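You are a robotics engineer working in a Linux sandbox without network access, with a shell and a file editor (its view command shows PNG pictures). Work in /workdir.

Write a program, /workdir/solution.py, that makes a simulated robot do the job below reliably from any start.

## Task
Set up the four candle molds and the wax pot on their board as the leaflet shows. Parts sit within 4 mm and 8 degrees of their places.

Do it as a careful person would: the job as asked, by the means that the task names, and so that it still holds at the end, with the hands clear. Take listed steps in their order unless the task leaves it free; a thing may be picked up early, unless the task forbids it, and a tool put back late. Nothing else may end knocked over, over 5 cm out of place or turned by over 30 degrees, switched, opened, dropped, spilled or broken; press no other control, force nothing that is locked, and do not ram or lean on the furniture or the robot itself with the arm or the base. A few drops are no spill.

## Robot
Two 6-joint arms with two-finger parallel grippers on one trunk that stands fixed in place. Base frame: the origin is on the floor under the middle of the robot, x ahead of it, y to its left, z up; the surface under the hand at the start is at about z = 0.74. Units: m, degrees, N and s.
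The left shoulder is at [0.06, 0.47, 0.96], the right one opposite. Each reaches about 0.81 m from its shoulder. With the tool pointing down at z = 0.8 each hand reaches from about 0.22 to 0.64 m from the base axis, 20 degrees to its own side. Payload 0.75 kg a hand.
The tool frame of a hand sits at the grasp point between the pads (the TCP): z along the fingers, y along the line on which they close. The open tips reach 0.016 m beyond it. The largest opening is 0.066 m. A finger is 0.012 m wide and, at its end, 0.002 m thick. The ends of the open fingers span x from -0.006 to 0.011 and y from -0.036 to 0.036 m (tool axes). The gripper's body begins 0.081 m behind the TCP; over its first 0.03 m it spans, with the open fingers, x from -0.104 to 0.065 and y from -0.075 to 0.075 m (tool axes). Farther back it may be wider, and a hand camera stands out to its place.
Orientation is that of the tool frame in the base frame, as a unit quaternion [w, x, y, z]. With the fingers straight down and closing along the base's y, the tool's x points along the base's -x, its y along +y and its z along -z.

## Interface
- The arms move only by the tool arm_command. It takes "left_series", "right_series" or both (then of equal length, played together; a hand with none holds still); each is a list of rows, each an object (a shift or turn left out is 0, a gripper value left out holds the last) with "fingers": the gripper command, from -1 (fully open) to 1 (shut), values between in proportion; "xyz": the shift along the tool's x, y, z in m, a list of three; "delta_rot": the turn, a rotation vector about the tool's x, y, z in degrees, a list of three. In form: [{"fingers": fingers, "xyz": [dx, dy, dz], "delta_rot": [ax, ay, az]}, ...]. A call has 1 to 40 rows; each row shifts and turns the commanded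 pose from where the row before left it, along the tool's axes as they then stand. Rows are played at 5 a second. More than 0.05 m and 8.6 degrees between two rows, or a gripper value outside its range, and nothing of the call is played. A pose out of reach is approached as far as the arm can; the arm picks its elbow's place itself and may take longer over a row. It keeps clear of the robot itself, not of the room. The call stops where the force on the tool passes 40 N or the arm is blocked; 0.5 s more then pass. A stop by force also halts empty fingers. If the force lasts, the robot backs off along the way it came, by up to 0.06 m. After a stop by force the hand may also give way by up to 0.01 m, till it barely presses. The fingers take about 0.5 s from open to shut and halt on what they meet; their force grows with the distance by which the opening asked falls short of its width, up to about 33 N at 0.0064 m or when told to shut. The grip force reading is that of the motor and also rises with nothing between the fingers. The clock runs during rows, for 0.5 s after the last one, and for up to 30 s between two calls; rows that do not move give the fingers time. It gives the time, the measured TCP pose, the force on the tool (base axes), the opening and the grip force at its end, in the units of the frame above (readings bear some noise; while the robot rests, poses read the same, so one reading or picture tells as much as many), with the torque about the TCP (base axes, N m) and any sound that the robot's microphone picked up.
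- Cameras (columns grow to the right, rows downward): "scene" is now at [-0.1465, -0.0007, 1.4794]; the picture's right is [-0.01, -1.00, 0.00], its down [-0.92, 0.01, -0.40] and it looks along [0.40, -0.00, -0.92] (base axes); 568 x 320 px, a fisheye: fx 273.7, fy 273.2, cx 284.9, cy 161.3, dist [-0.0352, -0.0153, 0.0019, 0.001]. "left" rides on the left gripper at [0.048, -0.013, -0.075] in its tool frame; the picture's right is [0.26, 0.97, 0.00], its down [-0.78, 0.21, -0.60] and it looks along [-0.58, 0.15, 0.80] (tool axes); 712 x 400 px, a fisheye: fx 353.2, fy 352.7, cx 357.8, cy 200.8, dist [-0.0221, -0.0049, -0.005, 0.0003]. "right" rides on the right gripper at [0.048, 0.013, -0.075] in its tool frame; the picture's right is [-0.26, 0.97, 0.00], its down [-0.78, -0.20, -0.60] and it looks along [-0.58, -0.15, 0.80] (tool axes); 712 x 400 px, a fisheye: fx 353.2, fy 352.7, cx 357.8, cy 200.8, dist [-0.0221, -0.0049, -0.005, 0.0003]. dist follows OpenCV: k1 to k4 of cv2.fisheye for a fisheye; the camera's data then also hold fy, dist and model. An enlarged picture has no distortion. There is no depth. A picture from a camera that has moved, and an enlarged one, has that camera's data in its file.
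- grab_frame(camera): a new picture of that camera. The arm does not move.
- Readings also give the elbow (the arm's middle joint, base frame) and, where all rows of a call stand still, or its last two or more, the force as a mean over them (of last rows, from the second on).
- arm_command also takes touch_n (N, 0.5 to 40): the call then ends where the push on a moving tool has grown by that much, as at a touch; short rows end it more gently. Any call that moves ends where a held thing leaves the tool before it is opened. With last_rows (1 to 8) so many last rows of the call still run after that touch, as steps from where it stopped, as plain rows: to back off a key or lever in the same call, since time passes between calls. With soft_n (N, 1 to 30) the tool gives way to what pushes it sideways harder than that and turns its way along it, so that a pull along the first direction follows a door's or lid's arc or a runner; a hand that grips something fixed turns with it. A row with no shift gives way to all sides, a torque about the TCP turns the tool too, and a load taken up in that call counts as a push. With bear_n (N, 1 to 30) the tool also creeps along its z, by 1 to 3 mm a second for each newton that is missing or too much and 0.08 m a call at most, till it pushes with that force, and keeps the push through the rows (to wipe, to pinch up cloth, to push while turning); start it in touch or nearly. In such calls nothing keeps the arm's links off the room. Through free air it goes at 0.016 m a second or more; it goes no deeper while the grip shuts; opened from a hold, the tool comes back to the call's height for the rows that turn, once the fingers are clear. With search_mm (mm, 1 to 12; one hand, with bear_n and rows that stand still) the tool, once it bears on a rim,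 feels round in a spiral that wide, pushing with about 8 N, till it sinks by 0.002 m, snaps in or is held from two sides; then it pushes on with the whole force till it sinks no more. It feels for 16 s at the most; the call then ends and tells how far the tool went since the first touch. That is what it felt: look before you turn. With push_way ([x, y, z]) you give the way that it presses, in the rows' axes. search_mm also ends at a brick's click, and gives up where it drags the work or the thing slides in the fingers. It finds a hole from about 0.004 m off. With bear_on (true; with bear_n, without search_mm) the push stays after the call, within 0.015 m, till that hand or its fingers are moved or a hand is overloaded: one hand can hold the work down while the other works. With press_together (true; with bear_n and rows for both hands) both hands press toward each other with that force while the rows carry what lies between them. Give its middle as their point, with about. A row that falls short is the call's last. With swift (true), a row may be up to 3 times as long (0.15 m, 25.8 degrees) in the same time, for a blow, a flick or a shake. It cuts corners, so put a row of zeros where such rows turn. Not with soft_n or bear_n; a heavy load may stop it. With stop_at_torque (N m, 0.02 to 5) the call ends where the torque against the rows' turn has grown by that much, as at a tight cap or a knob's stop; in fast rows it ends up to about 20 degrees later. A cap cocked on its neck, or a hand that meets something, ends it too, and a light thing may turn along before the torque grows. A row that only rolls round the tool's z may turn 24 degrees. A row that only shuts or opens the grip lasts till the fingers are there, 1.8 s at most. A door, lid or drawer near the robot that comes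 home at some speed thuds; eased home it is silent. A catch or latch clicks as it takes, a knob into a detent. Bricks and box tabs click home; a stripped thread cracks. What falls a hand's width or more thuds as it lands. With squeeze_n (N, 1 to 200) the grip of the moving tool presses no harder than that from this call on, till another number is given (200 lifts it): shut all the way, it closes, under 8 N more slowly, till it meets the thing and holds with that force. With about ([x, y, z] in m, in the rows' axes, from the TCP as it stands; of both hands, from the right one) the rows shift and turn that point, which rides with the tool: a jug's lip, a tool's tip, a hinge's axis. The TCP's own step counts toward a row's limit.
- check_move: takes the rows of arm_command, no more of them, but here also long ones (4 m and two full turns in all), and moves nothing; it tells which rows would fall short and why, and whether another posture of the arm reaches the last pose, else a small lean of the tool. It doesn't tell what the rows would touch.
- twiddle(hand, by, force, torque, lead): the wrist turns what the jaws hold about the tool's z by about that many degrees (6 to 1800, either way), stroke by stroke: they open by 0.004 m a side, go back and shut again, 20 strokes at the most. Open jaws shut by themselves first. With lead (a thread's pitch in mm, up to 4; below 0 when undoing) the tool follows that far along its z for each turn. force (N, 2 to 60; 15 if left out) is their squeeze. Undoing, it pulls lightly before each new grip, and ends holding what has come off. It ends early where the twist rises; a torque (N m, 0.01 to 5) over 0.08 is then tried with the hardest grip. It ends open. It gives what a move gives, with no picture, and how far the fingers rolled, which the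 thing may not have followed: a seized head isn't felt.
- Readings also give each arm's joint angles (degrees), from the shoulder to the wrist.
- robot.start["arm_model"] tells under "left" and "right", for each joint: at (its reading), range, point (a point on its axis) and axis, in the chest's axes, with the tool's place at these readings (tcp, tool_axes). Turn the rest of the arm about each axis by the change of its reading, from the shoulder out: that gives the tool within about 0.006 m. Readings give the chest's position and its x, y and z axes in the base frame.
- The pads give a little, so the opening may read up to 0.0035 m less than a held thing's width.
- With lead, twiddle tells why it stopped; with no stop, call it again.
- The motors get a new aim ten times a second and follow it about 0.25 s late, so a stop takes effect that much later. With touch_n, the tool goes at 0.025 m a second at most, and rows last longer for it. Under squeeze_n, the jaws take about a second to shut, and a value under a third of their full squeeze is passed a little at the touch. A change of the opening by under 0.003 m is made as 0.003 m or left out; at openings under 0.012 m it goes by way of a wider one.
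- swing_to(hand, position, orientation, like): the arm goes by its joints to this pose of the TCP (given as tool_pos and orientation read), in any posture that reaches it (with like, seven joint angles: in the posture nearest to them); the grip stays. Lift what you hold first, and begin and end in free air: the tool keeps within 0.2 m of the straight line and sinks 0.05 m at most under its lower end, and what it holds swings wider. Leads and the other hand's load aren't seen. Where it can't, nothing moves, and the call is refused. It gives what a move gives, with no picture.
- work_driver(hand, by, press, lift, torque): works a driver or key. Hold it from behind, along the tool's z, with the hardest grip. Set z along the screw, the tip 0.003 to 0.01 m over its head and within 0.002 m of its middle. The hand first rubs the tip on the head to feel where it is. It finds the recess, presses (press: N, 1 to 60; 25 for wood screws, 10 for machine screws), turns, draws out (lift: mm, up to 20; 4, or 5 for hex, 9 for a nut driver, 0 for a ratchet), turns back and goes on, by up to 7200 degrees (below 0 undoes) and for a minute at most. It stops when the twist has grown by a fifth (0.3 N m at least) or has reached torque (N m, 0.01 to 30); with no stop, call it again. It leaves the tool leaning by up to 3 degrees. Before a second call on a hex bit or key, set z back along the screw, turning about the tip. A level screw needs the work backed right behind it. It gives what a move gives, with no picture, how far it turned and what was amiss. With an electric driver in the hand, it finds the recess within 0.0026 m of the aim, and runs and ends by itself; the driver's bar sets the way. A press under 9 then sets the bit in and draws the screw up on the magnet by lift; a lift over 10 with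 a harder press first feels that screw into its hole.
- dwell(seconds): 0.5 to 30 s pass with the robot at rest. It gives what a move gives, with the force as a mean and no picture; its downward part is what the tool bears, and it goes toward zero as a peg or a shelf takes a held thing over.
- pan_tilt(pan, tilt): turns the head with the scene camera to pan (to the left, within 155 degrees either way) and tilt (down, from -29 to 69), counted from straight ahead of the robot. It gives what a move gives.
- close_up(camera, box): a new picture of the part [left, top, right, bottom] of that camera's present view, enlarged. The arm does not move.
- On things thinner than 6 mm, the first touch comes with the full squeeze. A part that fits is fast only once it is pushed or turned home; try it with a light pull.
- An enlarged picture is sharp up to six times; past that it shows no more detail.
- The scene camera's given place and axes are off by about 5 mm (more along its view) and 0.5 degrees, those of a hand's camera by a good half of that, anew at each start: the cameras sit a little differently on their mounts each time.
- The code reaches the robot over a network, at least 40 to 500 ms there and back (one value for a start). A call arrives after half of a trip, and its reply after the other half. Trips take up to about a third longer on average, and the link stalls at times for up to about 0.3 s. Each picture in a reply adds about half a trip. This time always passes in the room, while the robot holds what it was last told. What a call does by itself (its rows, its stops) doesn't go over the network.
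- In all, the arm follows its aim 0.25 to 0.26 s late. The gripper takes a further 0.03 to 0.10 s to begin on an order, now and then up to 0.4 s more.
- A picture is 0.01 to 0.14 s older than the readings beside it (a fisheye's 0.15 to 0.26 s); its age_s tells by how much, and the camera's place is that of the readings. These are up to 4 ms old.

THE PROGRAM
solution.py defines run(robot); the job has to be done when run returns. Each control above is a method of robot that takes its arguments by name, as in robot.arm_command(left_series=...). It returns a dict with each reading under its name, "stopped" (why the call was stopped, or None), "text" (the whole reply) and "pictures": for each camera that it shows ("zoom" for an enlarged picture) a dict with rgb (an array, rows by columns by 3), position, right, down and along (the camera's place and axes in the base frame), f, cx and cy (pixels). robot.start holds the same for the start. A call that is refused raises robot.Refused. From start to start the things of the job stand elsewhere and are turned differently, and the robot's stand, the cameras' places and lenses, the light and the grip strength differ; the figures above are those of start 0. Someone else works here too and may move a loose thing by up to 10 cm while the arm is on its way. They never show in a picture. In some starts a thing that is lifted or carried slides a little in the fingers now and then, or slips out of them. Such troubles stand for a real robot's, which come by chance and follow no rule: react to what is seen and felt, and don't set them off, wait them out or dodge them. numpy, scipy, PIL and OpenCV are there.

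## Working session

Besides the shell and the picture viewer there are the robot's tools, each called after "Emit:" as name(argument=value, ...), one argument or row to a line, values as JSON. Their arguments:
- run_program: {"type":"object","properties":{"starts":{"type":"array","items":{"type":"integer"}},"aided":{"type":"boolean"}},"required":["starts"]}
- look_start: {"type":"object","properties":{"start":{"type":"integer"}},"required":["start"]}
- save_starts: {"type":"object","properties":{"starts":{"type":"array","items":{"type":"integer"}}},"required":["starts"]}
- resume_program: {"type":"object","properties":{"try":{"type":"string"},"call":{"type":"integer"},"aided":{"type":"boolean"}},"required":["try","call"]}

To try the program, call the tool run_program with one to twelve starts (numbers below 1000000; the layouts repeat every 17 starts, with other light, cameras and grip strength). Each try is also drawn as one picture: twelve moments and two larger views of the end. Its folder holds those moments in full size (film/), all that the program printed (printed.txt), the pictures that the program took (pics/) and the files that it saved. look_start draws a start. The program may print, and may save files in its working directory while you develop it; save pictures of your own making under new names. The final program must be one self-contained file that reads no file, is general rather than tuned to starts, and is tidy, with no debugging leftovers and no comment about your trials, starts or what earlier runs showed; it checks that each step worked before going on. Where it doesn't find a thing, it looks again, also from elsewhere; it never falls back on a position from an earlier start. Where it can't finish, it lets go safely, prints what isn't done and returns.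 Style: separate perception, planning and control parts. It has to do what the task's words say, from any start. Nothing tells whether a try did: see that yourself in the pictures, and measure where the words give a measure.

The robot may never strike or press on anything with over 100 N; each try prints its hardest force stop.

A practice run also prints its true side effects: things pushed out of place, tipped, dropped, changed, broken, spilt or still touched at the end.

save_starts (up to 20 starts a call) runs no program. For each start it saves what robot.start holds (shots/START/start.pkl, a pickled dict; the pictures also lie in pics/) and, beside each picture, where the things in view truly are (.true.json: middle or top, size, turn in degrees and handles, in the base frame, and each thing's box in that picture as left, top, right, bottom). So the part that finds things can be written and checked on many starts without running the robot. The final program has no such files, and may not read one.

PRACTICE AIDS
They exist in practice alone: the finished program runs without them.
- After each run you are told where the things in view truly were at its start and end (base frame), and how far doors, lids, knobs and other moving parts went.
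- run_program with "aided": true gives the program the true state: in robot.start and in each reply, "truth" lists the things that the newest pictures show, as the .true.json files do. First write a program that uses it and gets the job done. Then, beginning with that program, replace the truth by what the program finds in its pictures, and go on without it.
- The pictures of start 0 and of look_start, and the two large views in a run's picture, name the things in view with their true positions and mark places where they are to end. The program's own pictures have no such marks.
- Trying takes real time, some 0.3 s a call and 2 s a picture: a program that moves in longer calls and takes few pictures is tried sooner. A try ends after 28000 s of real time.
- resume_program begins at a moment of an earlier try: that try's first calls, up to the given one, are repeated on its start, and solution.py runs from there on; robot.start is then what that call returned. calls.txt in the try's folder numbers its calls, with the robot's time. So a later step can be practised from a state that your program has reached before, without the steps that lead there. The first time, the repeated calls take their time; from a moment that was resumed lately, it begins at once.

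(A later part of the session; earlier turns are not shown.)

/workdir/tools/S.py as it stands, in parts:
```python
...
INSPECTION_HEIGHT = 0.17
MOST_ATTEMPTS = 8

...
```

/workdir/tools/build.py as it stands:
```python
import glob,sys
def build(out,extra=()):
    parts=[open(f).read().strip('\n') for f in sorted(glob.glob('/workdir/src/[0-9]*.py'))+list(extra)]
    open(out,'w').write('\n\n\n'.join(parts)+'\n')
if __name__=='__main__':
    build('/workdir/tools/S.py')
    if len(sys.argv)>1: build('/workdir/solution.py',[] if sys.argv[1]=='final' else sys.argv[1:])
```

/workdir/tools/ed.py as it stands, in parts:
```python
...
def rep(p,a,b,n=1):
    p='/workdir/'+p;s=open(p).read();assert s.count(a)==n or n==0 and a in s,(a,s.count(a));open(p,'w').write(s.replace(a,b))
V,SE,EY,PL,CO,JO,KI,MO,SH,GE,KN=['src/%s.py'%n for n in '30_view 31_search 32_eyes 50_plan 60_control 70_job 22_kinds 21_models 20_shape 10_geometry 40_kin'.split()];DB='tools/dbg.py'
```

```bash
cd /workdir; cat src/50_plan.py
```

```text
# ======================================================================================================================
# Planning
# ======================================================================================================================

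STAND_OFF = 40 * MM
HOVER = 14 * MM
LIFT = 35 * MM
MEETING_COST = 10
LEDGE = np.array([0.18, 0.82])      # x and z of the front edge of the robot's own deck
MEETING_POSES = np.array([pose((x, y, 0.94), turn) for x, y in ((0.33, 0), (0.42, 0), (0.37, -0.1), (0.37, 0.1))
                          for turn in Rotation.random(1000, 0).as_matrix()])


def backed(tool, distance):
    return tool @ pose((0, 0, -distance))


def canted(seat, angle):
    """The pose, a little above its seat, in which a part is let go that is canted by so many degrees."""
    return seat @ pose((0, 0, (6 + 0.4 * abs(angle)) * MM), (angle * DEG, 0, 0)) @ pose((0, 0, -6 * MM))


def ledge_gap(tools):
    """How far a hand stays from where the robot's guard would stop it for the sake of its deck."""
    corners = hand_shape(WIDEST).corners
    beyond = tools[..., ::2, :3] @ corners.T + (tools[..., ::2, 3] - LEDGE)[..., None]
    return np.linalg.norm(np.maximum(beyond, 0), axis=-2).min(axis=-1)


def daring(arm):
    """How much of the usual margins is given up, from 0 to 1. It grows with repeated setbacks."""
    return np.clip(len(arm.mishaps) - 1, 0, 2) / 2


def posture_cost(arm, tools):
    """How awkward poses are for an arm; infinite where they are out of reach or too near a limit or the deck."""
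    angles = arm.calibration.solve(tools)
    _, lift, elbow, roll, bend, spin = np.moveaxis(angles / DEG, -1, 0)
    allowed = np.array((np.abs(lift) < 69 + 0.7 * daring(arm)) & (elbow > 21 - 5 * daring(arm)) & (elbow < 148)
                       & (np.abs(roll) < 130) & (bend > 25 - 10 * daring(arm)) & (bend < 120) & (np.abs(spin) < 165))
    near_deck = allowed & (tools[..., 0, 3] < 0.45)
    allowed[near_deck] = ledge_gap(tools[near_deck]) > 22 * MM
    strains = ((45 - elbow) / 12, (elbow - 130) / 15, (bend - 100) / 10, (50 - bend) / 12, np.abs(roll) / 60,
               (np.abs(spin) - 110) / 35, (np.abs(lift) - 64) / 3)
    tried_before = sum(np.abs(angles - mishap).max(axis=-1) < 15 * DEG for mishap in arm.mishaps)
    return np.where(allowed, sum(np.maximum(strain, 0) ** 2 for strain in strains) + 3 * tried_before, np.inf)


def clearance(tool, width, cloud):
    """How far a hand stays from the points of a cloud, or from bearing on the table harder than its soft arm lets pass."""
    hand, points = hand_shape(round(width, 3)), carry(inverse(tool), cloud)
    points = points[(np.abs(points - (-0.02, 0, -0.11)) < (0.13, 0.12, 0.17)).all(axis=1)]
    return min(hand.distance(points).min(initial=0.04), carry(tool, hand.corners)[:, 2].min() - TABLE_Z + 5.5 * MM)


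def blind_cost(kind, grip):
    """How badly the hand's camera sees the foot of a part that is held so."""
    x, _, z = inverse(grip.tool)[:3, 3] - (0.048, 0, -0.075)
    angle = np.arctan2(-x, z) / DEG
    return (max(0, 10 - angle) / 4) ** 2 + (max(0, angle - 24) / 6) ** 2 * (kind.shape.size[2] > 0.06)


@dataclass(eq=False)
class Stance:
    """An arm that holds a part at a pose with a grip."""
    arm: "Arm"
    grip: Grip
    where: np.ndarray
    cost: float

    def tool(self):
        return self.where @ self.grip.tool


@dataclass(eq=False)
class Plan:
    """How a part is taken and put down, and the pairs of stances that pass it from hand to hand in between."""
    take: Stance
    put: Stance
    meetings: tuple = ()
    arrives: bool = True


class Stances:
    """The ways in which an arm can hold a part at a pose, or one that looks alike, and lift it by some height."""

    def __init__(self, arm, kind, grips, where, lift, cloud, extras=0.0, cants=(0,)):
        self.arm, self.grips, self.cloud, self.best = arm, grips, cloud, {}
        self.poses = np.array([canted(alike, cant) for alike in kind.alike(where) for cant in cants])
        tools = self.poses[None] @ np.array([grip.tool for grip in grips])[:, None]
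        costs = [posture_cost(arm, at) for at in (tools, raised(tools, lift), backed(tools, STAND_OFF))]
        leans = np.arccos(np.clip(-tools[..., 2, 2], -1, 1))
        self.costs = np.mean(costs, axis=0) + (leans / (25 * DEG)) ** 2 + np.reshape(extras, (-1, 1))
        self.costs += np.resize(np.divide(cants, 3) ** 2, len(self.poses))
        self.bounds = self.costs.min(axis=1)

    def with_grip(self, index):
        """The best stance with one of the grips that keeps the hand clear of other things."""
        if index not in self.best:
            grip = self.grips[index]
            best = Stance(self.arm, grip, None, np.inf)
            for i in np.argsort(self.costs[index]):
                if self.costs[index, i] >= best.cost:
                    break
                tool = self.poses[i] @ grip.tool
                gap = min(clearance(tool, grip.opening, self.cloud), clearance(tool, grip.width, self.cloud),
                          clearance(backed(tool, STAND_OFF), grip.opening, self.cloud) - 6 * MM)
                cost = self.costs[index, i] + (max(0, 12 * MM - gap) / (4 * MM)) ** 2
                if gap > (1.5 - 2.5 * daring(self.arm)) * MM and cost < best.cost:
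                    best = Stance(self.arm, grip, self.poses[i], cost)
            self.best[index] = best
        return self.best[index]

    def all(self):
        return sorted((stance for stance in map(self.with_grip, range(len(self.grips))) if stance.cost < np.inf),
                      key=lambda stance: stance.cost + stance.grip.cost)


class Holding(Stances):
    """The one way in which an arm holds a part already."""

    def __init__(self, arm, grips):
        self.arm, self.grips = arm, grips
        self.bounds = np.array([0 if grip is arm.grip else np.inf for grip in grips])
        self.best = {index: Stance(arm, grip, None, self.bounds[index]) for index, grip in enumerate(grips)}


def same_grip(all_takes, all_puts):
    """The cheapest cost and pair of stances that share an arm and a grip."""
    best = np.inf, None, None
    for takes, puts in itertools.product(all_takes, all_puts):
        bounds = takes.bounds + puts.bounds + [grip.cost for grip in takes.grips]
        for index in np.argsort(bounds):
            if takes.arm is not puts.arm or bounds[index] >= best[0]:
                break
            take, put = takes.with_grip(index), puts.with_grip(index)
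            best = min(best, (take.cost + put.cost + take.grip.cost, take, put), key=lambda option: option[0])
    return best


class Planner:
    def __init__(self, scene, arms):
        self.scene, self.arms = scene, arms

    def nearest_arm(self, point):
        return min(self.arms, key=lambda arm: arm.stretch_to(point))

    def next_place(self, places):
        """The open place of the leaflet's earliest unfinished step that is the hardest to reach."""
        def stretch(place):
            point = self.scene.seat(place)[:3, 3]
            return self.nearest_arm(point).stretch_to(point)

        still_open = [place for place in places if place not in self.scene.placed]
        return max((place for place in still_open if place.kind is still_open[0].kind), key=stretch)

    def parts_for(self, place, places):
        """The loose parts that fit a place, best first.

        That is one in a hand, else one handled before, else the one as far left among them as the place among its like.
        """
        parts = sorted(self.scene.loose(place.kind), key=lambda part: part.pose[1, 3])
        others = [other for other in places if other.kind is place.kind and other not in self.scene.placed]
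        rank = sum(self.scene.seat(other)[1, 3] < self.scene.seat(place)[1, 3] - 0.01 for other in others)
        return ([part for part in parts if part.base in self.arms]
                or sorted(parts, key=lambda part: (not part.handled, abs(parts.index(part) - rank))))

    def guides_offset(self, guides):
        """How far the tops of the parts in the given places stand aside from where they belong, on the board."""
        offsets = [np.zeros(3)] * (not guides)
        for guide in guides:
            top = (0, 0, guide.kind.shape.size[2])
            offsets.append(carry(self.scene.placed[guide].local, top) - carry(guide.seat, top))
        return np.mean(offsets, axis=0) * (1, 1, 0)

    def plan(self, part, place, setbacks):
        """The easiest way to bring a part to a place, or None. The more setbacks, the sooner it is gripped anew."""
        kind, cloud, holder = part.kind, self.scene.cloud(without=part), part.base if part.base in self.arms else None
        grips = kind.grips + ([holder.grip] if holder else [] if part.fell_from is None else kind.spare_grips)
        takes = [Holding(holder, grips)] if holder else [Stances(arm, kind, grips, part.pose, LIFT, cloud) for arm in self.arms]
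        blind = [blind_cost(kind, grip) for grip in grips]
        puts = [Stances(arm, kind, grips, self.scene.seat(place), max(place.gates) + HOVER, cloud, blind, kind.cants)
                for arm in self.arms]
        cost, take, put = same_grip(takes, puts)
        options = [(cost + (4 * setbacks ** 2 if holder else 0), Plan(take, put))]
        if options[0][0] > 14 and 0 in kind.tips:
            options.append(self.by_table(kind, takes, puts, cloud))
        if min(cost for cost, _ in options) > (60 if 0 in kind.tips else 14):
            options.append(self.by_air(kind, takes, puts))
        cost, plan = min(options, key=lambda option: option[0])
        return plan if cost < np.inf else None

    def free_poses(self, kind, cloud):
        """Upright poses for a thing at a few free spots amid the others on the table, which both arms reach well."""
        table = ConvexHull([self.scene.leaflet.pose[:2, 3], *self.scene.footprints]).equations
        spots = np.array(list(itertools.product(np.arange(0.26, 0.7, 0.015), np.arange(-0.2, 0.21, 0.015))))
        spots = spots[(spots @ table[:, :2].T + table[:, 2] < 0).all(axis=1)]
        room = KDTree(cloud[:, :2]).query(spots)[0] - np.linalg.norm(kind.shape.corners[:, :2], axis=1).max()
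        awkward = sum(arm.stretch_to(spots) ** 2 for arm in self.arms) + 3 * np.maximum(0, 0.03 - room)
        roomy, yaws = room > 8 * MM, np.arange(0, 360 / kind.folds, 30) * DEG if kind.folds else (0,)
        return [upright(*spots[roomy][index], TABLE_Z, yaw)
                for index in peaks(spots[roomy], -awkward[roomy], 0.05, 6) for yaw in yaws]

    def by_table(self, kind, takes, puts, cloud):
        """The cost of moving a part by way of a free spot on the table, and the plan for getting it there."""
        best = np.inf, None
        for where in self.free_poses(kind, cloud):
            there = [Stances(arm, kind, puts[0].grips, where, LIFT, cloud) for arm in self.arms]
            cost, take, put = same_grip(takes, there)
            cost += 6 + same_grip(there, puts)[0] if cost < best[0] else np.inf
            if cost < best[0]:
                best = cost, Plan(take, put, arrives=False)
        return best

    def by_air(self, kind, takes, puts):
        """The cost and plan of passing a part from hand to hand, by way of its side grips where once won't do."""
        best, ends = (np.inf, None), {stances.arm: stances.all()[:16] for stances in puts}
        holds = [(take.cost + take.grip.cost, take, take, ()) for stances in takes for take in stances.all()]
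        for _ in range(3):
            holds.sort(key=lambda hold: hold[0])
            for arm in self.arms:
                for put in ends[arm]:
                    cost, _, take, meetings = pass_on(kind, holds, put, best[0])
                    if cost < best[0]:
                        best = cost, Plan(take, put, meetings)
            holds = [pass_on(kind, holds, Stance(arm, grip, None, 0), best[0] - MEETING_COST)
                     for arm in self.arms for grip in kind.side_grips]
        return best

    def resting_place(self, arm):
        """A pose on the table in which the arm can put its load down: as near to upright as it can, else as it hangs."""
        load, cloud, closing = arm.load, self.scene.cloud(without=arm.load), arm.load.local[1, :3]
        turns = [pose(turn=closing * angle * DEG) for angle in (0, -8, 8, -16, 16)] + [DOWN @ load.local]
        for turn, where in itertools.product(turns, self.free_poses(load.kind, cloud)):
            for stance in Stances(arm, load.kind, [arm.grip], where @ load.kind.resting(turn), LIFT, cloud).all():
                return stance.where
        raise Trouble(f"there is no room to put the {load.kind.name} down")

    def route(self, arm, goal):
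        """The sections of a path in joint angles to the goal's, as low as it can be while it clears all things."""
        start = arm.angles()
        cloud = np.vstack([self.scene.cloud(without=arm.load), *(other.skin() for other in self.arms if other is not arm)])
        lowest = min(arm.calibration.forward(angles)[2, 3] for angles in (start, goal))
        best = -np.inf, None
        for level in lowest + np.arange(0, 0.3, 0.03):
            up, down = climb(arm, start, level), climb(arm, goal, level)
            across = np.linspace(up[-1], down[-1], int(np.abs(down[-1] - up[-1]).max() / (2 * DEG)) + 2)
            gap = np.inf
            for angles in across:
                gap = min(gap, loaded_clearance(arm, angles, cloud))
                if gap <= best[0]:
                    break
            if gap > best[0]:
                best = gap, (up[1:], across[1:], down[-2::-1])
            if gap > 22 * MM:
                break
        return best[1]

    def viewing_postures(self, arm, spots, heights, sight=(-0.42, 0, 0.91)):
        """Easy postures, the plainest first, in which a line of sight of the hand's camera meets one of the spots."""
        cloud, options = self.scene.cloud(), []
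        for spot, height, yaw, tilt, roll in itertools.product(spots, heights, range(-135, 136, 45), (-25, 0, 25), (-20, 0, 20)):
            tool = pose(turn=(0, 0, yaw * DEG)) @ DOWN @ pose(turn=(roll * DEG, tilt * DEG, 0))
            line = tool[:3, :3] @ sight
            tool[:3, 3] = spot + line * height / line[2] - tool[:3, :3] @ arm.mount[:3, 3]
            angles = arm.calibration.solve(tool)
            if (posture_cost(arm, tool) < 3 and angles[2] > 38 * DEG and line[2] < -0.7
                    and clearance(raised(tool, -20 * MM), WIDEST, cloud) > 30 * MM):
                options.append((abs(tilt) + abs(roll) + abs(yaw) / 3 - 1000 * height, angles))
        return [angles for _, angles in sorted(options, key=lambda option: option[0])]

    def postures_round(self, arm, spot):
        """Postures for seeing a spot from three sides that are far apart."""
        postures = self.viewing_postures(arm, [spot], (0.19, 0.23))
        eyes = [carry(arm.calibration.forward(angles), arm.mount[:3, 3]) for angles in postures]
        chosen = [0] if postures else []
        while 0 < len(chosen) < 3:
            chosen.append(KDTree([eyes[index] for index in chosen]).query(eyes)[0].argmax())
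        return [postures[index] for index in chosen]

    def calibration_posture(self, arm, tried):
        """A posture for seeing the board: first a plain one, then the one about which the calibration knows least."""
        spots = carry(self.scene.board.pose, [(along, 0, BOARD_TOP * MM) for along in (-0.14, 0, 0.12)])
        postures = [angles for angles in self.viewing_postures(arm, spots, (0.17, 0.22), (-0.3, 0, 0.95))
                    if all(np.abs(angles - other).max() > 10 * DEG for other in tried)]
        if not postures:
            raise Trouble(f"the {arm.side} hand can't get a view of the board")
        return max(postures if tried else postures[:1],
                   key=lambda angles: np.linalg.norm(arm.calibration.deviations(angles) / spread(1, 0.3)))


def pass_on(kind, holds, wanted, limit):
    """The cheapest way, under a limit, from one of the other arm's holds to a wanted stance.

    A hold is its cost, its stance, the stance that took the part, and the meetings since; the cheap ones come first.
    """
    best = np.inf, wanted, None, ()
    for cost, stance, take, meetings in holds:
        cost += MEETING_COST + wanted.cost + wanted.grip.cost
        if cost >= min(best[0], limit):
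            break
        if stance.arm is not wanted.arm:
            extra, pair = meeting(kind, stance.arm, stance.grip, wanted.arm, wanted.grip)
            if cost + extra < min(best[0], limit):
                best = cost + extra, wanted, take, (*meetings, pair)
    return best


@lru_cache(maxsize=None)
def meeting(kind, giver, giving, taker, taking):
    """The cost and stances of the easiest hand-over from one grip to another, each hand coming from its own side."""
    best = np.inf, None
    for turn in kind.alike(np.eye(4))[::1 if kind.folds else 6]:
        gap = gap_between_hands(giving, taking, turn)
        if gap > 12 * MM:
            wheres = MEETING_POSES @ pose(-carry(giving.tool, FINGER_TIP))
            costs, sides = (max(0, 30 * MM - gap) / (8 * MM)) ** 2, 0
            for arm, grip in ((giver, giving.tool), (taker, turn @ taking.tool)):
                tools = wheres @ grip
                costs = costs + sum(posture_cost(arm, at) for at in (tools, backed(tools, 2 * STAND_OFF)))
                costs = costs + (np.arccos(np.clip(-tools[:, 2, 2], -1, 1)) / (60 * DEG)) ** 2
                sides = sides + backed(tools, arm.chain.hand)[:, 1, 3] * np.sign(arm.chain.shoulder[1])
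            costs = np.where(sides > 0.2, costs / 2, np.inf)
            if costs.min() < best[0]:
                where = wheres[costs.argmin()]
                best = costs.min(), (Stance(giver, giving, where, 0), Stance(taker, taking, where @ turn, 0))
    return best


def gap_between_hands(giving, taking, turn):
    """How far two hands stay apart on a part, the taker's grip being turned about the part's axis."""
    relative = inverse(giving.tool) @ turn @ taking.tool
    if relative[2, 2] > np.cos(55 * DEG):
        return 0.0
    giver, taker = hand_shape(round(giving.opening, 3)), hand_shape(round(taking.opening, 3))
    return min(giver.distance(carry(relative, taker.skin)).min(), taker.distance(carry(inverse(relative), giver.skin)).min())


def climb(arm, angles, level):
    """Joint angles on the way up to a height of the tool: straight up as far as the arm reaches, then by its shoulder."""
    tool, path = arm.calibration.forward(angles), [angles]
    rise = max(0.0, level - tool[2, 3])
    for height in np.linspace(0, rise, int(np.ceil(rise / 0.02 - 1e-6)) + 1)[1:]:
        if posture_cost(arm, raised(tool, height)) == np.inf:
            swing = (level - arm.calibration.forward(path[-1])[2, 3]) / np.linalg.norm(tool[:2, 3] - arm.chain.shoulder[:2])
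            return np.array(path + [path[-1] - (0, swing, 0, 0, 0, 0)])
        path.append(arm.calibration.solve(raised(tool, height)))


def loaded_clearance(arm, angles, cloud):
    """How far the hand and its load stay from the points of a cloud and from the table."""
    tool = arm.calibration.forward(angles)
    gap = min(clearance(tool, max(arm.width(), arm.opening), cloud), tool[2, 3] - TABLE_Z - 0.02, ledge_gap(tool))
    if arm.load:
        load = Thing(arm.load.kind, tool @ arm.load.local)
        near = cloud[(np.abs(cloud - load.middle()) < 0.1).all(axis=1)]
        gap = min(gap, load.distance(near).min(initial=1), load.corners()[:, 2].min() - TABLE_Z)
    return gap
```

```bash
cd /workdir; cat src/22_kinds.py src/60_control.py
```

```text
DOWN = pose(turn=np.diag([-1.0, 1.0, -1.0]))
WIDEST = 66 * MM


@dataclass(eq=False)
class Grip:
    """A way to hold a part: the tool's pose in the part's frame, the width held and the opening to come and go with.

    Fingers that close askew may turn the part square with them, which makes the grip its squared one.
    """
    tool: np.ndarray
    width: float
    opening: float
    cost: float
    squared: "Grip" = None


def grips(centre, width, across=0, tilts=range(-45, 46, 5), cost=0.0, rolled=0, deeper=0, room=14):
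    """Grips with the fingertips on both sides of a centre, or so much deeper, coming down the part's z.

    They close along its y, turned by across degrees about its z and rolled about its x. The hand is tilted about the
    line on which it closes, and opens wider than the width by some room.
    """
    return [Grip(pose(np.array(centre) * MM, (rolled * DEG, 0, 0)) @ upright(0, 0, 0, (across + flip) * DEG) @ DOWN
                 @ pose(turn=(0, tilt * DEG, 0)) @ pose((0, 0, deeper * MM) - FINGER_TIP),
                 width * MM, min(WIDEST, (width + room) * MM), cost)
            for flip, tilt in itertools.product((0, 180), tilts)]


@dataclass(eq=False)
class Kind:
    """A kind of thing. It looks the same so many times in a turn as it has folds; a round one has none.

    The side grips serve to pass it from hand to hand, the spare ones to pick it up where it has fallen over.
    It can rest on the table tipped about its x by one of the tips. For more reach it may be put in canted about its x
    by one of the cants, and settles level when let go. Both are in degrees.
    """
    name: str
    shape: Shape
    folds: int
    grips: list = ()
    side_grips: list = ()
    spare_grips: list = ()
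    tips: tuple = (0,)
    cants: tuple = (0,)

    def __post_init__(self):
        self.side_grips, self.spare_grips = (list(filter(self.fits, some)) for some in (self.side_grips, self.spare_grips))
        self.grips = list(filter(self.fits, self.grips)) + self.side_grips

    def fits(self, grip):
        """Whether the open hand stays clear of the thing."""
        return hand_shape(round(grip.opening, 3)).distance(carry(inverse(grip.tool), self.shape.skin)).min() > 2 * MM

    def alike(self, where):
        """The poses in which the thing looks as it does in this one."""
        count = self.folds or 24
        return np.array([where @ pose(turn=(0, 0, 2 * np.pi * i / count)) for i in range(count)])

    def resting(self, turned):
        """The pose, turned like this one, in which the thing touches the ground with its middle over the origin."""
        corners = self.shape.corners @ turned[:3, :3].T
        return pose(-np.r_[turned[:2, :3] @ self.shape.middle, corners[:, 2].min()], turned[:3, :3])

    def nearest_alike(self, where, other):
        return min(self.alike(where), key=lambda alike: apart(alike, other)[1])

    def is_near(self, where, seat):
        """Whether a pose is within the task's tolerance of a seat, with a little to spare."""
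        step = step_between(self.nearest_alike(seat, where), where) * (1, 1, 1, 1, 1, bool(self.folds))
        return np.linalg.norm(step[:3]) < 3.5 * MM and np.linalg.norm(step[3:]) < 7 * DEG


def panel(name, width):
    at_top = grips((0, 0, 87), 4) + grips((0, 0, 90), width, 90, cost=2)
    low_down = [grip for z in (45, 68) for grip in grips((width / 2 - 10, 0, z), 4, tilts=range(-80, 81, 5), cost=3)]
    from_side = grips((width / 2 - 11, 0, 45), 4, tilts=(-110, -90, 90, 110), cost=1)
    by_edges = [grip for z in (50, 65) for grip in grips((0, 0, z), width, 90, range(30, 151, 10), 2, deeper=2.3)]
    return Kind(name, Shape().bevelled_box(width / 2, 2, 100, 0.5), 2, at_top + low_down, from_side, by_edges, (90,))


def beam(name, colour, half, offset, cants, by_ends=()):
    """The bridge or a wick bar. It is gripped across its middle or, for more reach, to one side or askew."""
    across = [grip for x in (0, -offset, offset) for grip in grips((x, 0, 11), 16, cost=(x / 8) ** 2)]
    askew, tilts = [], range(-30, 31, 10)
    for x, rolled in itertools.product((0, -offset, offset), (-36, -28, -18, 18, 28, 36)):
        pairs = zip(grips((x, 0, 10), 18.7, 0, tilts, abs(rolled) / 3 + abs(x) / 8, rolled, 2, 12),
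                    grips((x, 0, 10), 16, 0, tilts, deeper=1))
        askew += [replace(grip, squared=squared) for grip, squared in pairs]
    overturned = [grip for x in (12 - half, half - 12) for rolled, width in ((90, 14), (-90, 14), (180, 16))
                  for grip in grips((x, 0, 11), width, 0, range(-45, 46, 15), 2, rolled, 2)]
    return Kind(name, beam_shape(colour, half), 2, [*across, *by_ends, *askew], (), overturned, (0, 90, 180), cants)


BOARD = Kind("board", board_shape(), 1)
RACK = Kind("rack", rack_shape(), 1)
BLOCK = Kind("pin block", Shape("wood").box(22, 22, 0, 30), 4)
LEAFLET = Kind("leaflet", leaflet_shape(), 1)
SEAL = Kind("floor seal", seal_shape(), 4, grips((0, 0, 8), 49.2))
WIDE_PANEL, NARROW_PANEL = panel("wide panel", 59), panel("narrow panel", 49)
COLLAR = Kind("collar", collar_shape(), 4, grips((29.5, 0, 18.5), 25, tilts=range(-35, 36, 5)))
BRIDGE = beam("bridge", "green", 40, 13, (0, -4, 4, -8, 8, -12, 12))
LONG_PIN = Kind("long wick pin", long_pin_shape(), 0,
                grips((0, 0, 106), 14) + grips((0, 0, 70), 4, tilts=range(-80, 81, 10), cost=3),
                grips((-3, 0, 70), 4, tilts=(-90, 90), cost=1) + grips((-3, 0, 40), 4, tilts=(-110, 110), cost=1),
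                grips((0, 0, 106), 14, tilts=range(50, 131, 10), deeper=3), (87,))
MOLD = Kind("votive mold", Shape().cylinder(20.6, 0.5, 50, 23).circle(20.1, 50), 0, grips((0, 0, 38), 45),
            spare_grips=grips((0, 0, 30), 44, tilts=range(45, 66, 5), cost=2), tips=(0, 87))
SHORT_PIN = Kind("short wick pin", short_pin_shape(), 0, grips((0, 0, 68), 4, tilts=range(-45, 31, 5)),
                 spare_grips=grips((0, 0, 32), 4, tilts=range(50, 121, 10), cost=2, deeper=3), tips=(0, 102))
BAR = beam("wick bar", "brown", 29, 16, (0, -4, 4, -8, 8), grips((0, 0, 11), 58, 90, cost=2) + grips((0, 0, 14), 58, 90, cost=14))
POT = Kind("wax pot", with_handle(Shape("blue").cylinder(27.4, 1.3, 74).circle(24.3, 74)), 1,
           grips((0, 0, 58), 54.8) + grips((0, 0, 58), 54.8, 30, cost=0.5) + grips((0, 0, 58), 54.8, -30, cost=0.5))
HANDLE, POT_BODY = with_handle(Shape("blue", 1.0)), Shape().cylinder(27.4, 0, 74)


@dataclass(eq=False)
class Place:
    """Where a part belongs in the board's frame.

    The gates are the heights above that seat at which it enters something on its way down, each with the places
    of the parts that it has to fit there.
    """
    kind: Kind
    seat: np.ndarray
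    gates: dict


def leaflet_steps():
    """The places of all parts, in the leaflet's order."""
    def add(kind, x, y, z, yaw, gates):
        places.append(Place(kind, upright(x * MM, y * MM, z * MM, yaw * DEG), {h * MM: on for h, on in gates.items()}))
        return places[-1]

    places = []
    seal = add(SEAL, PILLAR_X, 0, BOARD_TOP, 0, {6: []})
    wide = [add(WIDE_PANEL, PILLAR_X, y, BOARD_FLOOR, 0, {36: [seal], 20: []}) for y in (27.3, -27.3)]
    narrow = [add(NARROW_PANEL, PILLAR_X + x, 0, BOARD_FLOOR, 90, {100: wide, 36: [seal], 20: []}) for x in (27.3, -27.3)]
    collar = add(COLLAR, PILLAR_X, 0, 98, 0, {10: wide + narrow})
    bridge = add(BRIDGE, PILLAR_X, 0, 108, 0, {11: [collar], 4: [collar]})
    add(LONG_PIN, PILLAR_X, 0, 34, 0, {92: [bridge], 10: []})
    molds = [add(MOLD, x, 0, BOARD_FLOOR, 0, {20: []}) for x in POCKET_XS]
    pins = [add(SHORT_PIN, x, 0, 12, 0, {46: [mold]}) for x, mold in zip(POCKET_XS, molds)]
    for x, mold, pin in zip(POCKET_XS, molds, pins):
        add(BAR, x, 0, 54, 90, {38: [pin], 4: [mold]})
    add(POT, POT_X, 0, BOARD_FLOOR, 0, {20: []})
    return places
# ======================================================================================================================
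# Control
# ======================================================================================================================


class Link:
    """The robot, with its newest readings."""

    def __init__(self, robot):
        self.robot, self.readings = robot, dict(robot.start)

    def call(self, name, **arguments):
        try:
            reply = getattr(self.robot, name)(**arguments)
        except self.robot.Refused as refusal:
            raise Trouble(f"{name} was refused: {refusal}") from refusal
        self.readings.update(reply)
        return reply


class Arm:
    """Moves a soft arm to given joint readings by aiming past its sag and friction, and works its fingers."""
    SOFTNESS = np.array([0.13, 0.155, 0.135, 0.6, 0.5, 0.5]) * DEG      # per newton metre
    FRICTION = np.array([0.12, 0.1, 0.1, 0.13, 0.18, 0.2]) * DEG
    LOADED_FRICTION = np.array([0, 0.1, 0.085, 0.1, 0.1, 0]) * DEG      # per newton metre
    SLIGHTEST = np.array([0.015, 0.02, 0.03, 0.05, 0.05, 0.1]) * DEG

    def __init__(self, link, side):
        self.link, self.side, self.chain = link, side, Chain(link.readings, side)
        self.mount = inverse(tool_pose(link.readings, side)) @ camera_pose(link.readings["pictures"][side])
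        self.calibration, self.aim, self.trim, self.opening = Calibration(self.chain), None, np.zeros(6), WIDEST
        self.mount_measured, self.mishaps = False, []
        self.load = self.grip = self.first_hold = None

    def angles(self):
        return self.chain.solve(tool_pose(self.link.readings, self.side))

    def width(self):
        return max(0.0, self.link.readings[self.side + "_width"])

    def stretch_to(self, points):
        return np.linalg.norm(points[..., :2] - self.chain.shoulder[:2], axis=-1)

    def outward_and_sideways(self):
        x, y = unit(self.pose[:2, 3] - self.chain.shoulder[:2])
        return np.array([(x, y, 0), (-y, x, 0)])

    def upward_force(self):
        return self.link.readings[self.side + "_wrist_force"][2]

    @property
    def pose(self):
        """Where the tool truly is."""
        return self.calibration.forward(self.angles())

    def skin(self):
        return carry(self.pose, hand_shape(round(max(self.width(), self.opening) + 10 * MM, 3)).skin)

    def pose_for(self, where):
        """The tool's pose that brings its load to this one."""
        return where @ inverse(self.load.local)

    def aim_for(self, angles, heading):
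        """The pose to command so that the joints come to these angles, each moving up, down or not at all."""
        torques = self.chain.weight_torques(angles)
        lead = heading * (self.FRICTION + self.LOADED_FRICTION * np.abs(torques))
        return self.chain.forward(angles - self.SOFTNESS * torques + lead + self.trim)

    def command(self, rows):
        aim, self.aim = self.aim, None
        for first in range(0, len(rows), 40):
            reply = self.link.call("arm_command", **{self.side + "_series": rows[first:first + 40]})
            if reply["stopped"]:
                raise Trouble(reply["stopped"])
            if "out of reach" in reply["text"]:
                raise Trouble(f"the {self.side} arm fell short")
        self.aim = aim

    def take_aim(self):
        """Sets the commanded pose, which no reading tells, to a known one where the arm is."""
        aim = self.aim_for(self.angles(), np.zeros(6))
        position, (x, y, z, w) = aim[:3, 3].round(3), Rotation.from_matrix(aim[:3, :3]).as_quat().round(3).tolist()
        try:
            self.link.call("swing_to", hand=self.side, position=position.tolist(), orientation=[w, x, y, z],
                           like=self.link.readings[self.side + "_joint angles"])
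            self.aim = pose(position, Rotation.from_quat([x, y, z, w]).as_matrix())
        except Trouble:
            self.aim = tool_pose(self.link.readings, self.side)

    def play(self, aims):
        """Commands the poses one after another, in steps that are rounded as the robot takes them."""
        if self.aim is None:
            self.take_aim()
        rows = []
        for aim in aims:
            for left in range(int(max(np.divide(apart(self.aim, aim), (0.049, 8.5 * DEG)))) + 1, 0, -1):
                step = step_between(self.aim, aim) / left
                shift, turn = step[:3].round(4), (step[3:] / DEG).round(2)
                rows.append({"xyz": shift.tolist(), "delta_rot": turn.tolist()})
                self.aim = nudged(self.aim, np.r_[shift, turn * DEG])
        self.command(rows)

    def eased(self, knots, pace):
        """Joint angles for the rows of a move through the knots that starts and ends gently."""
        tools = [self.chain.forward(angles) for angles in knots]
        lengths = np.cumsum([0] + [max(*np.divide(apart(*pair), (0.034, 7 * DEG)), 1e-6) for pair in zip(tools, tools[1:])])
        times = np.linspace(0, 1, int(1.5 * lengths[-1] / pace) + 2)[1:]
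        return np.transpose([np.interp(times ** 2 * (3 - 2 * times) * lengths[-1], lengths, joint) for joint in knots.T])

    def follow(self, sections, pace=1.0, free=True):
        """Moves through sections of joint angles and comes to rest, which takes a stretched arm longer.

        In free air it learns from how far each joint ends off.
        """
        path = [self.angles()]
        for section in sections:
            if len(section):
                path.extend(self.eased(np.vstack([path[-1], section]), pace))
        headings, reached = np.zeros((len(path), 6)), path[0]
        for i, angles in enumerate(path[1:], 1):
            moves = np.abs(angles - reached) > self.SLIGHTEST
            headings[i], reached = np.where(moves, np.sign(angles - reached), headings[i - 1]), np.where(moves, angles, reached)
        aims = [self.aim_for(angles, heading) for angles, heading in zip(path[1:], headings[1:])]
        stretched = path[-1][2] < 45 * DEG
        self.play(aims + aims[-1:] * 2 + [self.aim_for(path[-1], np.zeros(6))] * (4 if stretched else 1))
        if free:
            short = np.clip(path[-1] - self.angles(), -0.4 * DEG, 0.4 * DEG)
            self.trim = np.clip(self.trim + 0.1 * short, -0.5 * DEG, 0.5 * DEG)

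    def move(self, tool, pace=0.5, free=True):
        """Moves the tool on a straight line."""
        start = self.pose
        step = step_between(start, tool)
        shares = np.linspace(0, 1, int(np.linalg.norm(step[:3]) / 0.01) + 2)[1:]
        path = np.array([self.calibration.solve(nudged(start, step * share)) for share in shares])
        if not (np.isfinite(path).all() and (path > self.chain.low).all() and (path < self.chain.high).all()):
            raise Trouble(f"the {self.side} arm doesn't reach there")
        self.follow([path], pace, free)

    def miss(self, tool, point):
        """How far the hand is from a pose, mainly by the level distance at a point of the tool's frame."""
        now = self.pose
        return np.linalg.norm(np.r_[(carry(now, point) - carry(tool, point)) * (1, 1, 0.4), 0.02 * apart(now, tool)[1]])

    def settle(self, tool, point, tolerance, free=True):
        """Repeats the move to a pose till the hand is near enough, asking a little less each time."""
        for attempt in range(10):
            if self.miss(tool, point) > tolerance + attempt * 0.1 * MM:
                self.move(tool, free=free)

    def set_fingers(self, opening):
        if opening != self.opening:
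            self.opening = opening
            self.command([{"fingers": max(-1.0, 1 - 2 * opening / WIDEST)}])
```

```bash
cd /workdir; cat tools/t75.py; cat tools/ed.py | head -40; cat tools/dbg.py; cat tools/drop.py; cat tools/st.py
```

```text
from rp import *
from builtins import print
R=Run(sys.argv[1]);f=R.d+'/snap/%04d_fill.pkl'%int(sys.argv[2])
J=thaw(open(f,'rb').read(),R);DBG.job=J;DBG.out=sys.stdout
place=J.planner.next_place(J.places);print(place.kind.name,J.scene.seat(place)[:3,3])
for part in J.planner.parts_for(place,J.places)[:1]:
    kind=part.kind;cloud=J.scene.cloud(without=part);print(part.pose[:3,3],yaw_of(part.pose)/DEG)
    for grips in ([g for g in kind.grips if abs(g.width-0.0187)>1e-5],kind.grips):
        t=time.time()
        takes=[Stances(arm,kind,grips,part.pose,LIFT,cloud) for arm in J.arms]
        blind=[blind_cost(kind,g) for g in grips]
        puts=[Stances(arm,kind,grips,J.scene.seat(place),max(place.gates)+HOVER,cloud,blind,kind.cants) for arm in J.arms]
        c,a,b=same_grip(takes,puts);print(len(grips),c,a and (sdesc(a),sdesc(b),a.grip.cost),'%.1fs'%(time.time()-t))
        for s in takes+puts: print('  ',s.arm.side,np.isfinite(s.bounds).sum(),[(sdesc(x),x.grip.cost) for x in s.all()[:2]])
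        c,p=J.planner.by_table(kind,takes,puts,cloud);print('  table',c,p and sdesc(p.take))
def sub(p,a,b,new):
    p='/workdir/'+p;s=open(p).read();i=s.index(a);j=s.index(b,i) if b else len(s);open(p,'w').write(s[:i]+new+s[j:])
def rep(p,a,b,n=1):
    p='/workdir/'+p;s=open(p).read();assert s.count(a)==n or n==0 and a in s,(a,s.count(a));open(p,'w').write(s.replace(a,b))
V,SE,EY,PL,CO,JO,KI,MO,SH,GE,KN=['src/%s.py'%n for n in '30_view 31_search 32_eyes 50_plan 60_control 70_job 22_kinds 21_models 20_shape 10_geometry 40_kin'.split()];DB='tools/dbg.py'
# ---- debug harness ----
import pickle, io, os, time, traceback, sys
np.set_printoptions(precision=2, suppress=True, linewidth=220)
class DBG:
    out=None; n=0; k=0; job=None; truth={}; depth=0; log=[]; sight=[]; dir='.'; cpu=0; snap=True
def tr(*a):
    J=DBG.job
    DBG.out.write('%4d %6.1f '%(DBG.n,J.link.readings.get('t',0) if J else 0)+'  '*DBG.depth+' '.join(str(x) for x in a)+'\n'); DBG.out.flush()
def mm(v): return '('+' '.join('%.1f'%(x*1e3) for x in np.ravel(v))+')'
def dg(v): return '('+' '.join('%.1f'%(x/DEG) for x in np.ravel(v))+')'
def _names():
    N={}
    for k,v in list(globals().items()):
        if isinstance(v,Kind):
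            N[id(v)]=('K',k); N[id(v.shape)]=('S',k)
            for i,g in enumerate(v.grips+v.spare_grips): N[id(g)]=('G',k,i)
    return N
class _P(pickle.Pickler):
    def persistent_id(s,o):
        if o is s.robot: return ('R',)
        if o is s.robot.Refused: return ('X',)
        if isinstance(o,View): return ('N',)
        if isinstance(o,Place): return ('P',[i for i,p in enumerate(DBG.job.places) if p is o][0]) if any(p is o for p in DBG.job.places) else None
        return s.N.get(id(o))
class _U(pickle.Unpickler):
    def persistent_load(s,p):
        g=globals()
        return {'R':lambda:s.robot,'X':lambda:s.robot.Refused,'N':lambda:None,'K':lambda:g[p[1]],'S':lambda:g[p[1]].shape,'G':lambda:(g[p[1]].grips+g[p[1]].spare_grips)[p[2]],'P':lambda:s.places[p[1]]}[p[0]]()
    def find_class(s,m,n): return globals()[n] if n in globals() and isinstance(globals()[n],type) and not m.startswith(('numpy','scipy')) else super().find_class(m,n)
def freeze(obj):
    J=DBG.job; f=io.BytesIO(); p=_P(f); p.robot=J.link.robot; p.N=_names()
    keep=J.link.readings; J.link.readings={k:v for k,v in keep.items() if k not in('pictures','truth','text')}
    import types
    m=sys.modules.get(Job.__module__)
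    if m is None or getattr(m,'Job',None) is not Job:
        m=types.ModuleType(Job.__module__) if m is None else m; sys.modules[Job.__module__]=m
        for k,v in globals().items():
            if isinstance(v,type): setattr(m,k,v)
    try: p.dump(obj)
    finally: J.link.readings=keep
    return f.getvalue()
def thaw(b,robot):
    u=_U(io.BytesIO(b)); u.robot=robot; u.places=leaflet_steps(); return u.load()
_call=Link.call
def call(self,name,**a):
    r=_call(self,name,**a); DBG.n+=1
    if r.get('truth'):
        for t in r['truth']: DBG.truth[t['name'],t.get('id',tuple(np.round(t['centre'],2)))]=t
        DBG.last=r['truth']
    e={k:v for k,v in r.items() if k!='pictures'}
    e['pictures']={c:{**{k:v for k,v in p.items() if k!='rgb'},'png':cv2.imencode('.png',p['rgb'][:,:,::-1])[1] if not os.path.isdir('pics') else None} for c,p in (r.get('pictures') or {}).items()}
    DBG.log.append((name,a,e))
    if r.get('stopped'): tr('STOPPED',r['stopped'])
    if 'heard' in r.get('text','') or 'sound' in r.get('text',''): tr('SOUND',[l for l in r['text'].split('\n') if 'heard' in l or 'sound' in l])
    return r
Link.call=call
_si=Sighting.__init__
def si(self,*a,**k): _si(self,*a,**k); DBG.sight.append(self)
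Sighting.__init__=si
def overlay(sightings,gamma=0.7,scale=1,raw=False):
    view=sightings[0].view
    im=(255*(view.rgb/255).clip(0,1)**gamma).astype(np.uint8)
    if scale!=1: im=cv2.resize(im,None,fx=scale,fy=scale,interpolation=cv2.INTER_CUBIC)
    for s in ([] if raw else sightings):
        s.pick_edges(most=1500)
        if len(s.points)==0: continue
        s.measure(4)
        ok=((np.abs(s.offsets)<max(1.2,0.3*MM*s.scale()))&(s.weights>0.3)).any(axis=1)
        for p,o in zip(s.pixels,ok): cv2.circle(im,tuple((((p+0.5)*scale-0.5)*16).astype(int)),20,(0,255,255) if o else (255,0,255),-1,cv2.LINE_AA,4)
    return im
TN={'board':'mold board','wide panel':'side panel','narrow panel':'side panel','collar':'clamp collar','bridge':'long bridge'}
def true_board():
    for t in getattr(DBG,'last',[]):
        if t['name']=='mold board': DBG.tb=t
    t=getattr(DBG,'tb',None)
    if t is None: return None
    y=t['yaw']*DEG; y+=np.pi*round((yaw_of(DBG.job.scene.board.pose)-y)/np.pi)
    return upright(*t['centre'][:2],TABLE_Z,y)
def vs_truth(thing):
    B=true_board()
    if B is None: return ''
    W=B@inverse(DBG.job.scene.board.pose); P=W@thing.pose
    c=carry(P,thing.shape.middle)
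    ts=[t for t in DBG.last if t['name']==TN.get(thing.kind.name,thing.kind.name)]
    if not ts: return ''
    t=min(ts,key=lambda t:np.linalg.norm(np.array(t['centre'])-c))
    e=B[:3,:3].T@(c-np.array(t['centre']))
    if np.linalg.norm(e)>0.04: return ''
    return 'ERR %s yaw %.1f tilt %.1f/%s'%(mm(e),wrapped(yaw_of(P)-t['yaw']*DEG,np.pi/2)/DEG if thing.kind.folds else 0,lean_of(P)/DEG,t.get('tilt'))
def inb(p):
    r=inverse(DBG.job.scene.board.pose)@p
    return mm(r[:3,3])+dg([np.arctan2(r[0,2],r[2,2]),np.arctan2(r[1,2],r[2,2]),yaw_of(r)])
def wrap_eye(name):
    f=getattr(Eyes,name)
    def g(self,*a,**k):
        if name in('check_load','find_load') and len(a)>1: return f(self,*a,**k)
        DBG.sight=[]; n0=DBG.n; sc=DBG.job.scene
        if DBG.snap:
            os.makedirs('snap',exist_ok=True); open('snap/%04d_%s.pkl'%(n0+1,name),'wb').write(freeze((DBG.job,a,k)))
        arm=a[0] if a and isinstance(a[0],Arm) else None
        before={t:t.pose for t in sc.all}; lost=sc.lost(); hold=arm.load.local if arm and arm.load else None; t0=time.process_time(); res='RAISED'; tool=arm.pose if arm else None
        try:
            res=f(self,*a,**k); return res
        finally:
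            dt=time.process_time()-t0
            if lost:
                for t in sc.all:
                    if t in lost or t not in before: tr('  ',t.kind.name,'LOST' if t.lost else mm(t.pose[:3,3])+dg([yaw_of(t.pose),lean_of(t.pose)])+' '+vs_truth(t))
            if arm is None or name=='scan':
                DBG.sight=[Sighting(v,t,sc.things()) for v in dict.fromkeys(s.view for s in list(DBG.sight)) for t in sc.things()]
                tr(name.upper(),'%.1fs'%dt)
            ss=list({(id(s.view),id(s.thing)):s for s in DBG.sight}.values()); txt=[]
            if arm and name!='scan':
                for s in ss:
                    th=s.thing
                    if not isinstance(th,Thing): txt.append('b%.2f/%d'%(s.support(),len(s.points)))
                    elif th not in before: continue
                    elif th.kind in (BOARD,RACK,BLOCK):
                        c=carry(inverse(before[th]),arm.pose[:3,3])*(1,1,0)
                        txt.append('%s%.2f/%d'%(th.kind.name[0],s.support(),len(s.points))+mm(carry(th.pose,c)-carry(before[th],c)))
                    elif th is arm.load:
                        d=step_between(hold,th.local)
                        txt+=['L%.2f/%d'%(s.support(),len(s.points)),'dh'+mm(d[:3])+dg(d[3:]),'@'+inb(th.pose),vs_truth(th)]
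                    else: txt+=['| %s %.2f/%d'%(th.kind.name[:6],s.support(),len(s.points)),'@'+inb(th.pose),vs_truth(th)]
                if name=='calibrate':
                    d=step_between(tool,arm.pose); txt.append('dT'+mm(d[:3])+'%.1f'%(np.linalg.norm(d[3:])/DEG))
                tr(name.upper(),arm.side[0],*txt,'%.1fs'%dt,'' if res is None else res)
            for i,v in enumerate(dict.fromkeys(s.view for s in ss)):
                os.makedirs('ov',exist_ok=True)
                cv2.imwrite('ov/%04d_%s.jpg'%(n0+1+i,name),overlay([s for s in ss if s.view is v and (s.thing in sc.all or not isinstance(s.thing,Thing))] or ss[:1])[:,:,::-1],[1,92])
    setattr(Eyes,name,g)
for _n in ('survey','scan','find_mount','calibrate','find_part','check_load','find_load','watch','find_seated'): wrap_eye(_n)
def wrap(cls,name,pre=None,post=None):
    f=getattr(cls,name)
    def g(self,*a,**k):
        if pre: tr(name,pre(self,*a,**k))
        n0=DBG.n; DBG.depth+=bool(pre)
        try: r=f(self,*a,**k)
        finally: DBG.depth-=bool(pre)
        if post:
            m=post(self,r,DBG.n-n0,*a,**k)
            if m is not None: tr(name,m)
        return r
    setattr(cls,name,g)
_ff=Eyes.find_fallen
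def ff(self,part,looks):
    os.makedirs('snap',exist_ok=True);os.makedirs('ov',exist_ok=True);t0=time.process_time()
    open('snap/%04d_fallen.pkl'%DBG.n,'wb').write(freeze((DBG.job,part,[(v.camera,b) for v,b in looks])))
    merit,found=search_fallen(*zip(*looks),part,self.scene.things());t=Thing(part.kind,found)
    if merit>LEAST_MERIT: part.pose,part.lost=found,False
    tr('FALLEN',part.kind.name,'%.2f'%merit,'moved',mm(found[:3,3]-part.fell_from[:3,3]),'lean %.0f'%(lean_of(found)/DEG),vs_truth(t),'%.1fs'%(time.process_time()-t0))
    cv2.imwrite('ov/%04d_fallen.jpg'%DBG.n,np.hstack([overlay([Sighting(v,t,b)]) for v,b in looks])[:,:,::-1])
Eyes.find_fallen=ff
def sdesc(st):
    T=st.tool();q=st.arm.calibration.solve(T)/DEG
    return '%s lean%.0f c%.1f w%.0f q%s'%(st.arm.side[0],np.arccos(np.clip(-T[2,2],-1,1))/DEG,st.cost,st.grip.width*1e3,q.round().astype(int))
def frc(arm): return 'F'+str(np.array(arm.link.readings[arm.side+'_wrist_force']).round(0).astype(int))
def _fill(s,place,n):
    if DBG.snap:
        os.makedirs('snap',exist_ok=True); open('snap/%04d_fill.pkl'%DBG.n,'wb').write(freeze(DBG.job))
    return '%s %s'%(place.kind.name,mm(place.seat[:3,3]))
wrap(Job,'fill',_fill); wrap(Job,'pass_gate',lambda s,arm,seat,gates,gate:mm(gate)); wrap(Job,'recover',lambda s,*a:'')
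wrap(Job,'take',lambda s,st,p:sdesc(st)); wrap(Job,'insert',lambda s,arm,seat,g:sdesc(Stance(arm,arm.grip,s.scene.board.pose@seat,0))); wrap(Job,'set_down',lambda s,arm,w:sdesc(Stance(arm,arm.grip,w,0))); wrap(Job,'hand_over',lambda s,a,b:sdesc(a)+' -> '+sdesc(b))
wrap(Job,'lower',None,lambda s,r,n,arm,goal,h:'n%d to %.1f off%s @%s %s %s'%(n,h*1e3,mm(arm.load.pose[:3,3]-goal[:3,3]),inb(arm.load.pose),frc(arm),vs_truth(arm.load) if 0 else ''))
wrap(Arm,'settle',None,lambda s,r,n,tool,point,tol,free=1:'n%d off%s %.1f %s'%(n,mm(carry(s.pose,point)-carry(tool,point)),apart(s.pose,tool)[1]/DEG,frc(s)))
wrap(Arm,'set_fingers',None,lambda s,r,n,o:'%.1f -> %.1f g%.1f %s'%(o*1e3,s.width()*1e3,s.link.readings[s.side+'_gripper_force'],frc(s)) if n else None)
_print=print
def print(*a):
    _print(*a)
    if DBG.out: tr('PRINT',*a)
def run(robot):
    DBG.out=open('trace.txt','w'); t0=time.process_time()
    try:
        if RESUME:
            DBG.job=thaw(RESUME[1],robot); DBG.n=RESUME[0]; DBG.job.link.readings.update(robot.start); DBG.job.run()
        else:
            DBG.job=Job(robot); DBG.last=robot.start.get('truth') or []; DBG.job.run()
    except BaseException as e:
        tr(traceback.format_exc()); print('EXC',repr(e))
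    finally:
        print('placed',len(DBG.job.scene.placed),'calls',DBG.n,'t',DBG.job.link.readings.get('t'),'cpu',round(time.process_time()-t0))
        pickle.dump(DBG.log,open('calls.pkl','wb'))
RESUME=None
START=int(os.getcwd().split('start')[-1])
A=['floor seal','wide panel','narrow panel','collar','bridge','long wick pin'];B=['votive mold','short wick pin','wick bar','wax pot']
MODE=START//17%4
DROPS=[[(k,'hover') for k in B]+[(k,'lift') for k in B],[(k,'lift') for k in A],[(k,'hover') for k in A],[]][MODE]
_init=Job.__init__
def init(self,robot):
    _init(self,robot)
    self.places=self.places[8:] if MODE==0 else self.places[:8]
Job.__init__=init
def provoke(arm,phase):
    if arm.load and (arm.load.kind.name,phase) in DROPS:
        DROPS.remove((arm.load.kind.name,phase));tr('PRINT','DROP',arm.load.kind.name,phase)
        arm.set_fingers(arm.grip.opening);arm.link.call('dwell',seconds=0.5);arm.set_fingers(0.0);arm.aim=None
        raise Trouble('dropped')
_cl=Eyes.check_load
def cl(self,arm): provoke(arm,'lift');return _cl(self,arm)
Eyes.check_load=cl
_w=Eyes.watch
def w(self,arm,*a): provoke(arm,'hover');return _w(self,arm,*a)
Eyes.watch=w
_ns=Job.next_step
def ns(self):
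    try: _ns(self)
    except Trouble as e:
        p=self.planner.next_place(self.places);print('SKIP',p.kind.name)
        self.places=[x for x in self.places if x is not p and not any(p in g for g in x.gates.values())]
        if any(a.load for a in self.arms): raise
        for t in self.scene.lost(): self.scene.all.remove(t)
Job.next_step=ns
MOST_ATTEMPTS=6
import sys,glob,re,numpy as np
# st.py run-prefix : one line per run with notable events
for d in sorted(glob.glob('/workdir/runs/%s*'%sys.argv[1])):
    out=[];part='';gate='';tries=0;lo={}
    L=open(d+'/trace.txt').read().split('\n')
    for l in L:
        m=re.match(r'\s*(\d+)\s+[\d.]+\s+(\S+)\s*(.*)',l)
        if not m:
            if l and not l.startswith(' '): out.append(l[:110])
            continue
        n,w,r=m.groups()
        if w=='fill': part=r.split(' (')[0]
        if w in('pass_gate','set_down'): gate=r[:8];tries=0
        if w=='lower':
            tries+=1
            if tries>1: out.append('%s:%s%s#%d'%(n,part,gate,tries))
            f=np.abs(np.array(re.search(r'F\[(.*?)\]',r).group(1).split(),float)).max()
            if f>11: out.append('%s:%s F%d'%(n,part,f))
        if w in('PRINT',) and not r.startswith(('placed','Placed','EXC','All parts')): out.append('%s:%s %s'%(n,part,r.replace('; the commanded pose is now the measured one','')[:100]))
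        if w=='FALLEN': out.append('%s:FALLEN %s'%(n,r))
        if w=='SOUND': out.append('%s:%s %s'%(n,part,r[:60]))
        if w in('hand_over','set_down'): out.append('%s:%s %s'%(n,part,w))
        if w in('WATCH','CHECK_LOAD','FIND_PART','IS_SEATED','FIND_SEATED'):
            for k,s in re.findall(r'(?:\b([Lbrp])|\| \S+ \S*\s*)(\d\.\d\d)/\d\d',r):
                key=w[:2]+k+('.'+part[:8] if k in('','L') else '')
                if float(s)<lo.get(key,(9,))[0]: lo[key]=(float(s),n)
            m=re.search(r'dh\((.*?)\)\((.*?)\)',r)
            if m:
                a,b=[np.array(x.split(),float) for x in m.groups()]
                if np.abs(a).max()>2 or np.abs(b).max()>3: out.append('%s:%s dh%s%s'%(n,part,a,b))
    print(d.split('/')[-1],'; '.join(out))
    print('    low:',' '.join('%s=%.2f@%s'%(k,*v) for k,v in sorted(lo.items(),key=lambda x:x[1])[:6] if v[0]<0.6))
```

```bash
cd /workdir/tools; python3 - <<'E'
from ed import *
rep(JO,'MOST_ATTEMPTS = 8','MOST_ATTEMPTS = 12')
E
python3 build.py dbg.py; du -sh /workdir/runs; df -h /workdir | tail -1
```

```text
4.1G	/workdir/runs
/dev/vda        252G  6.0G   76G   8% /
```

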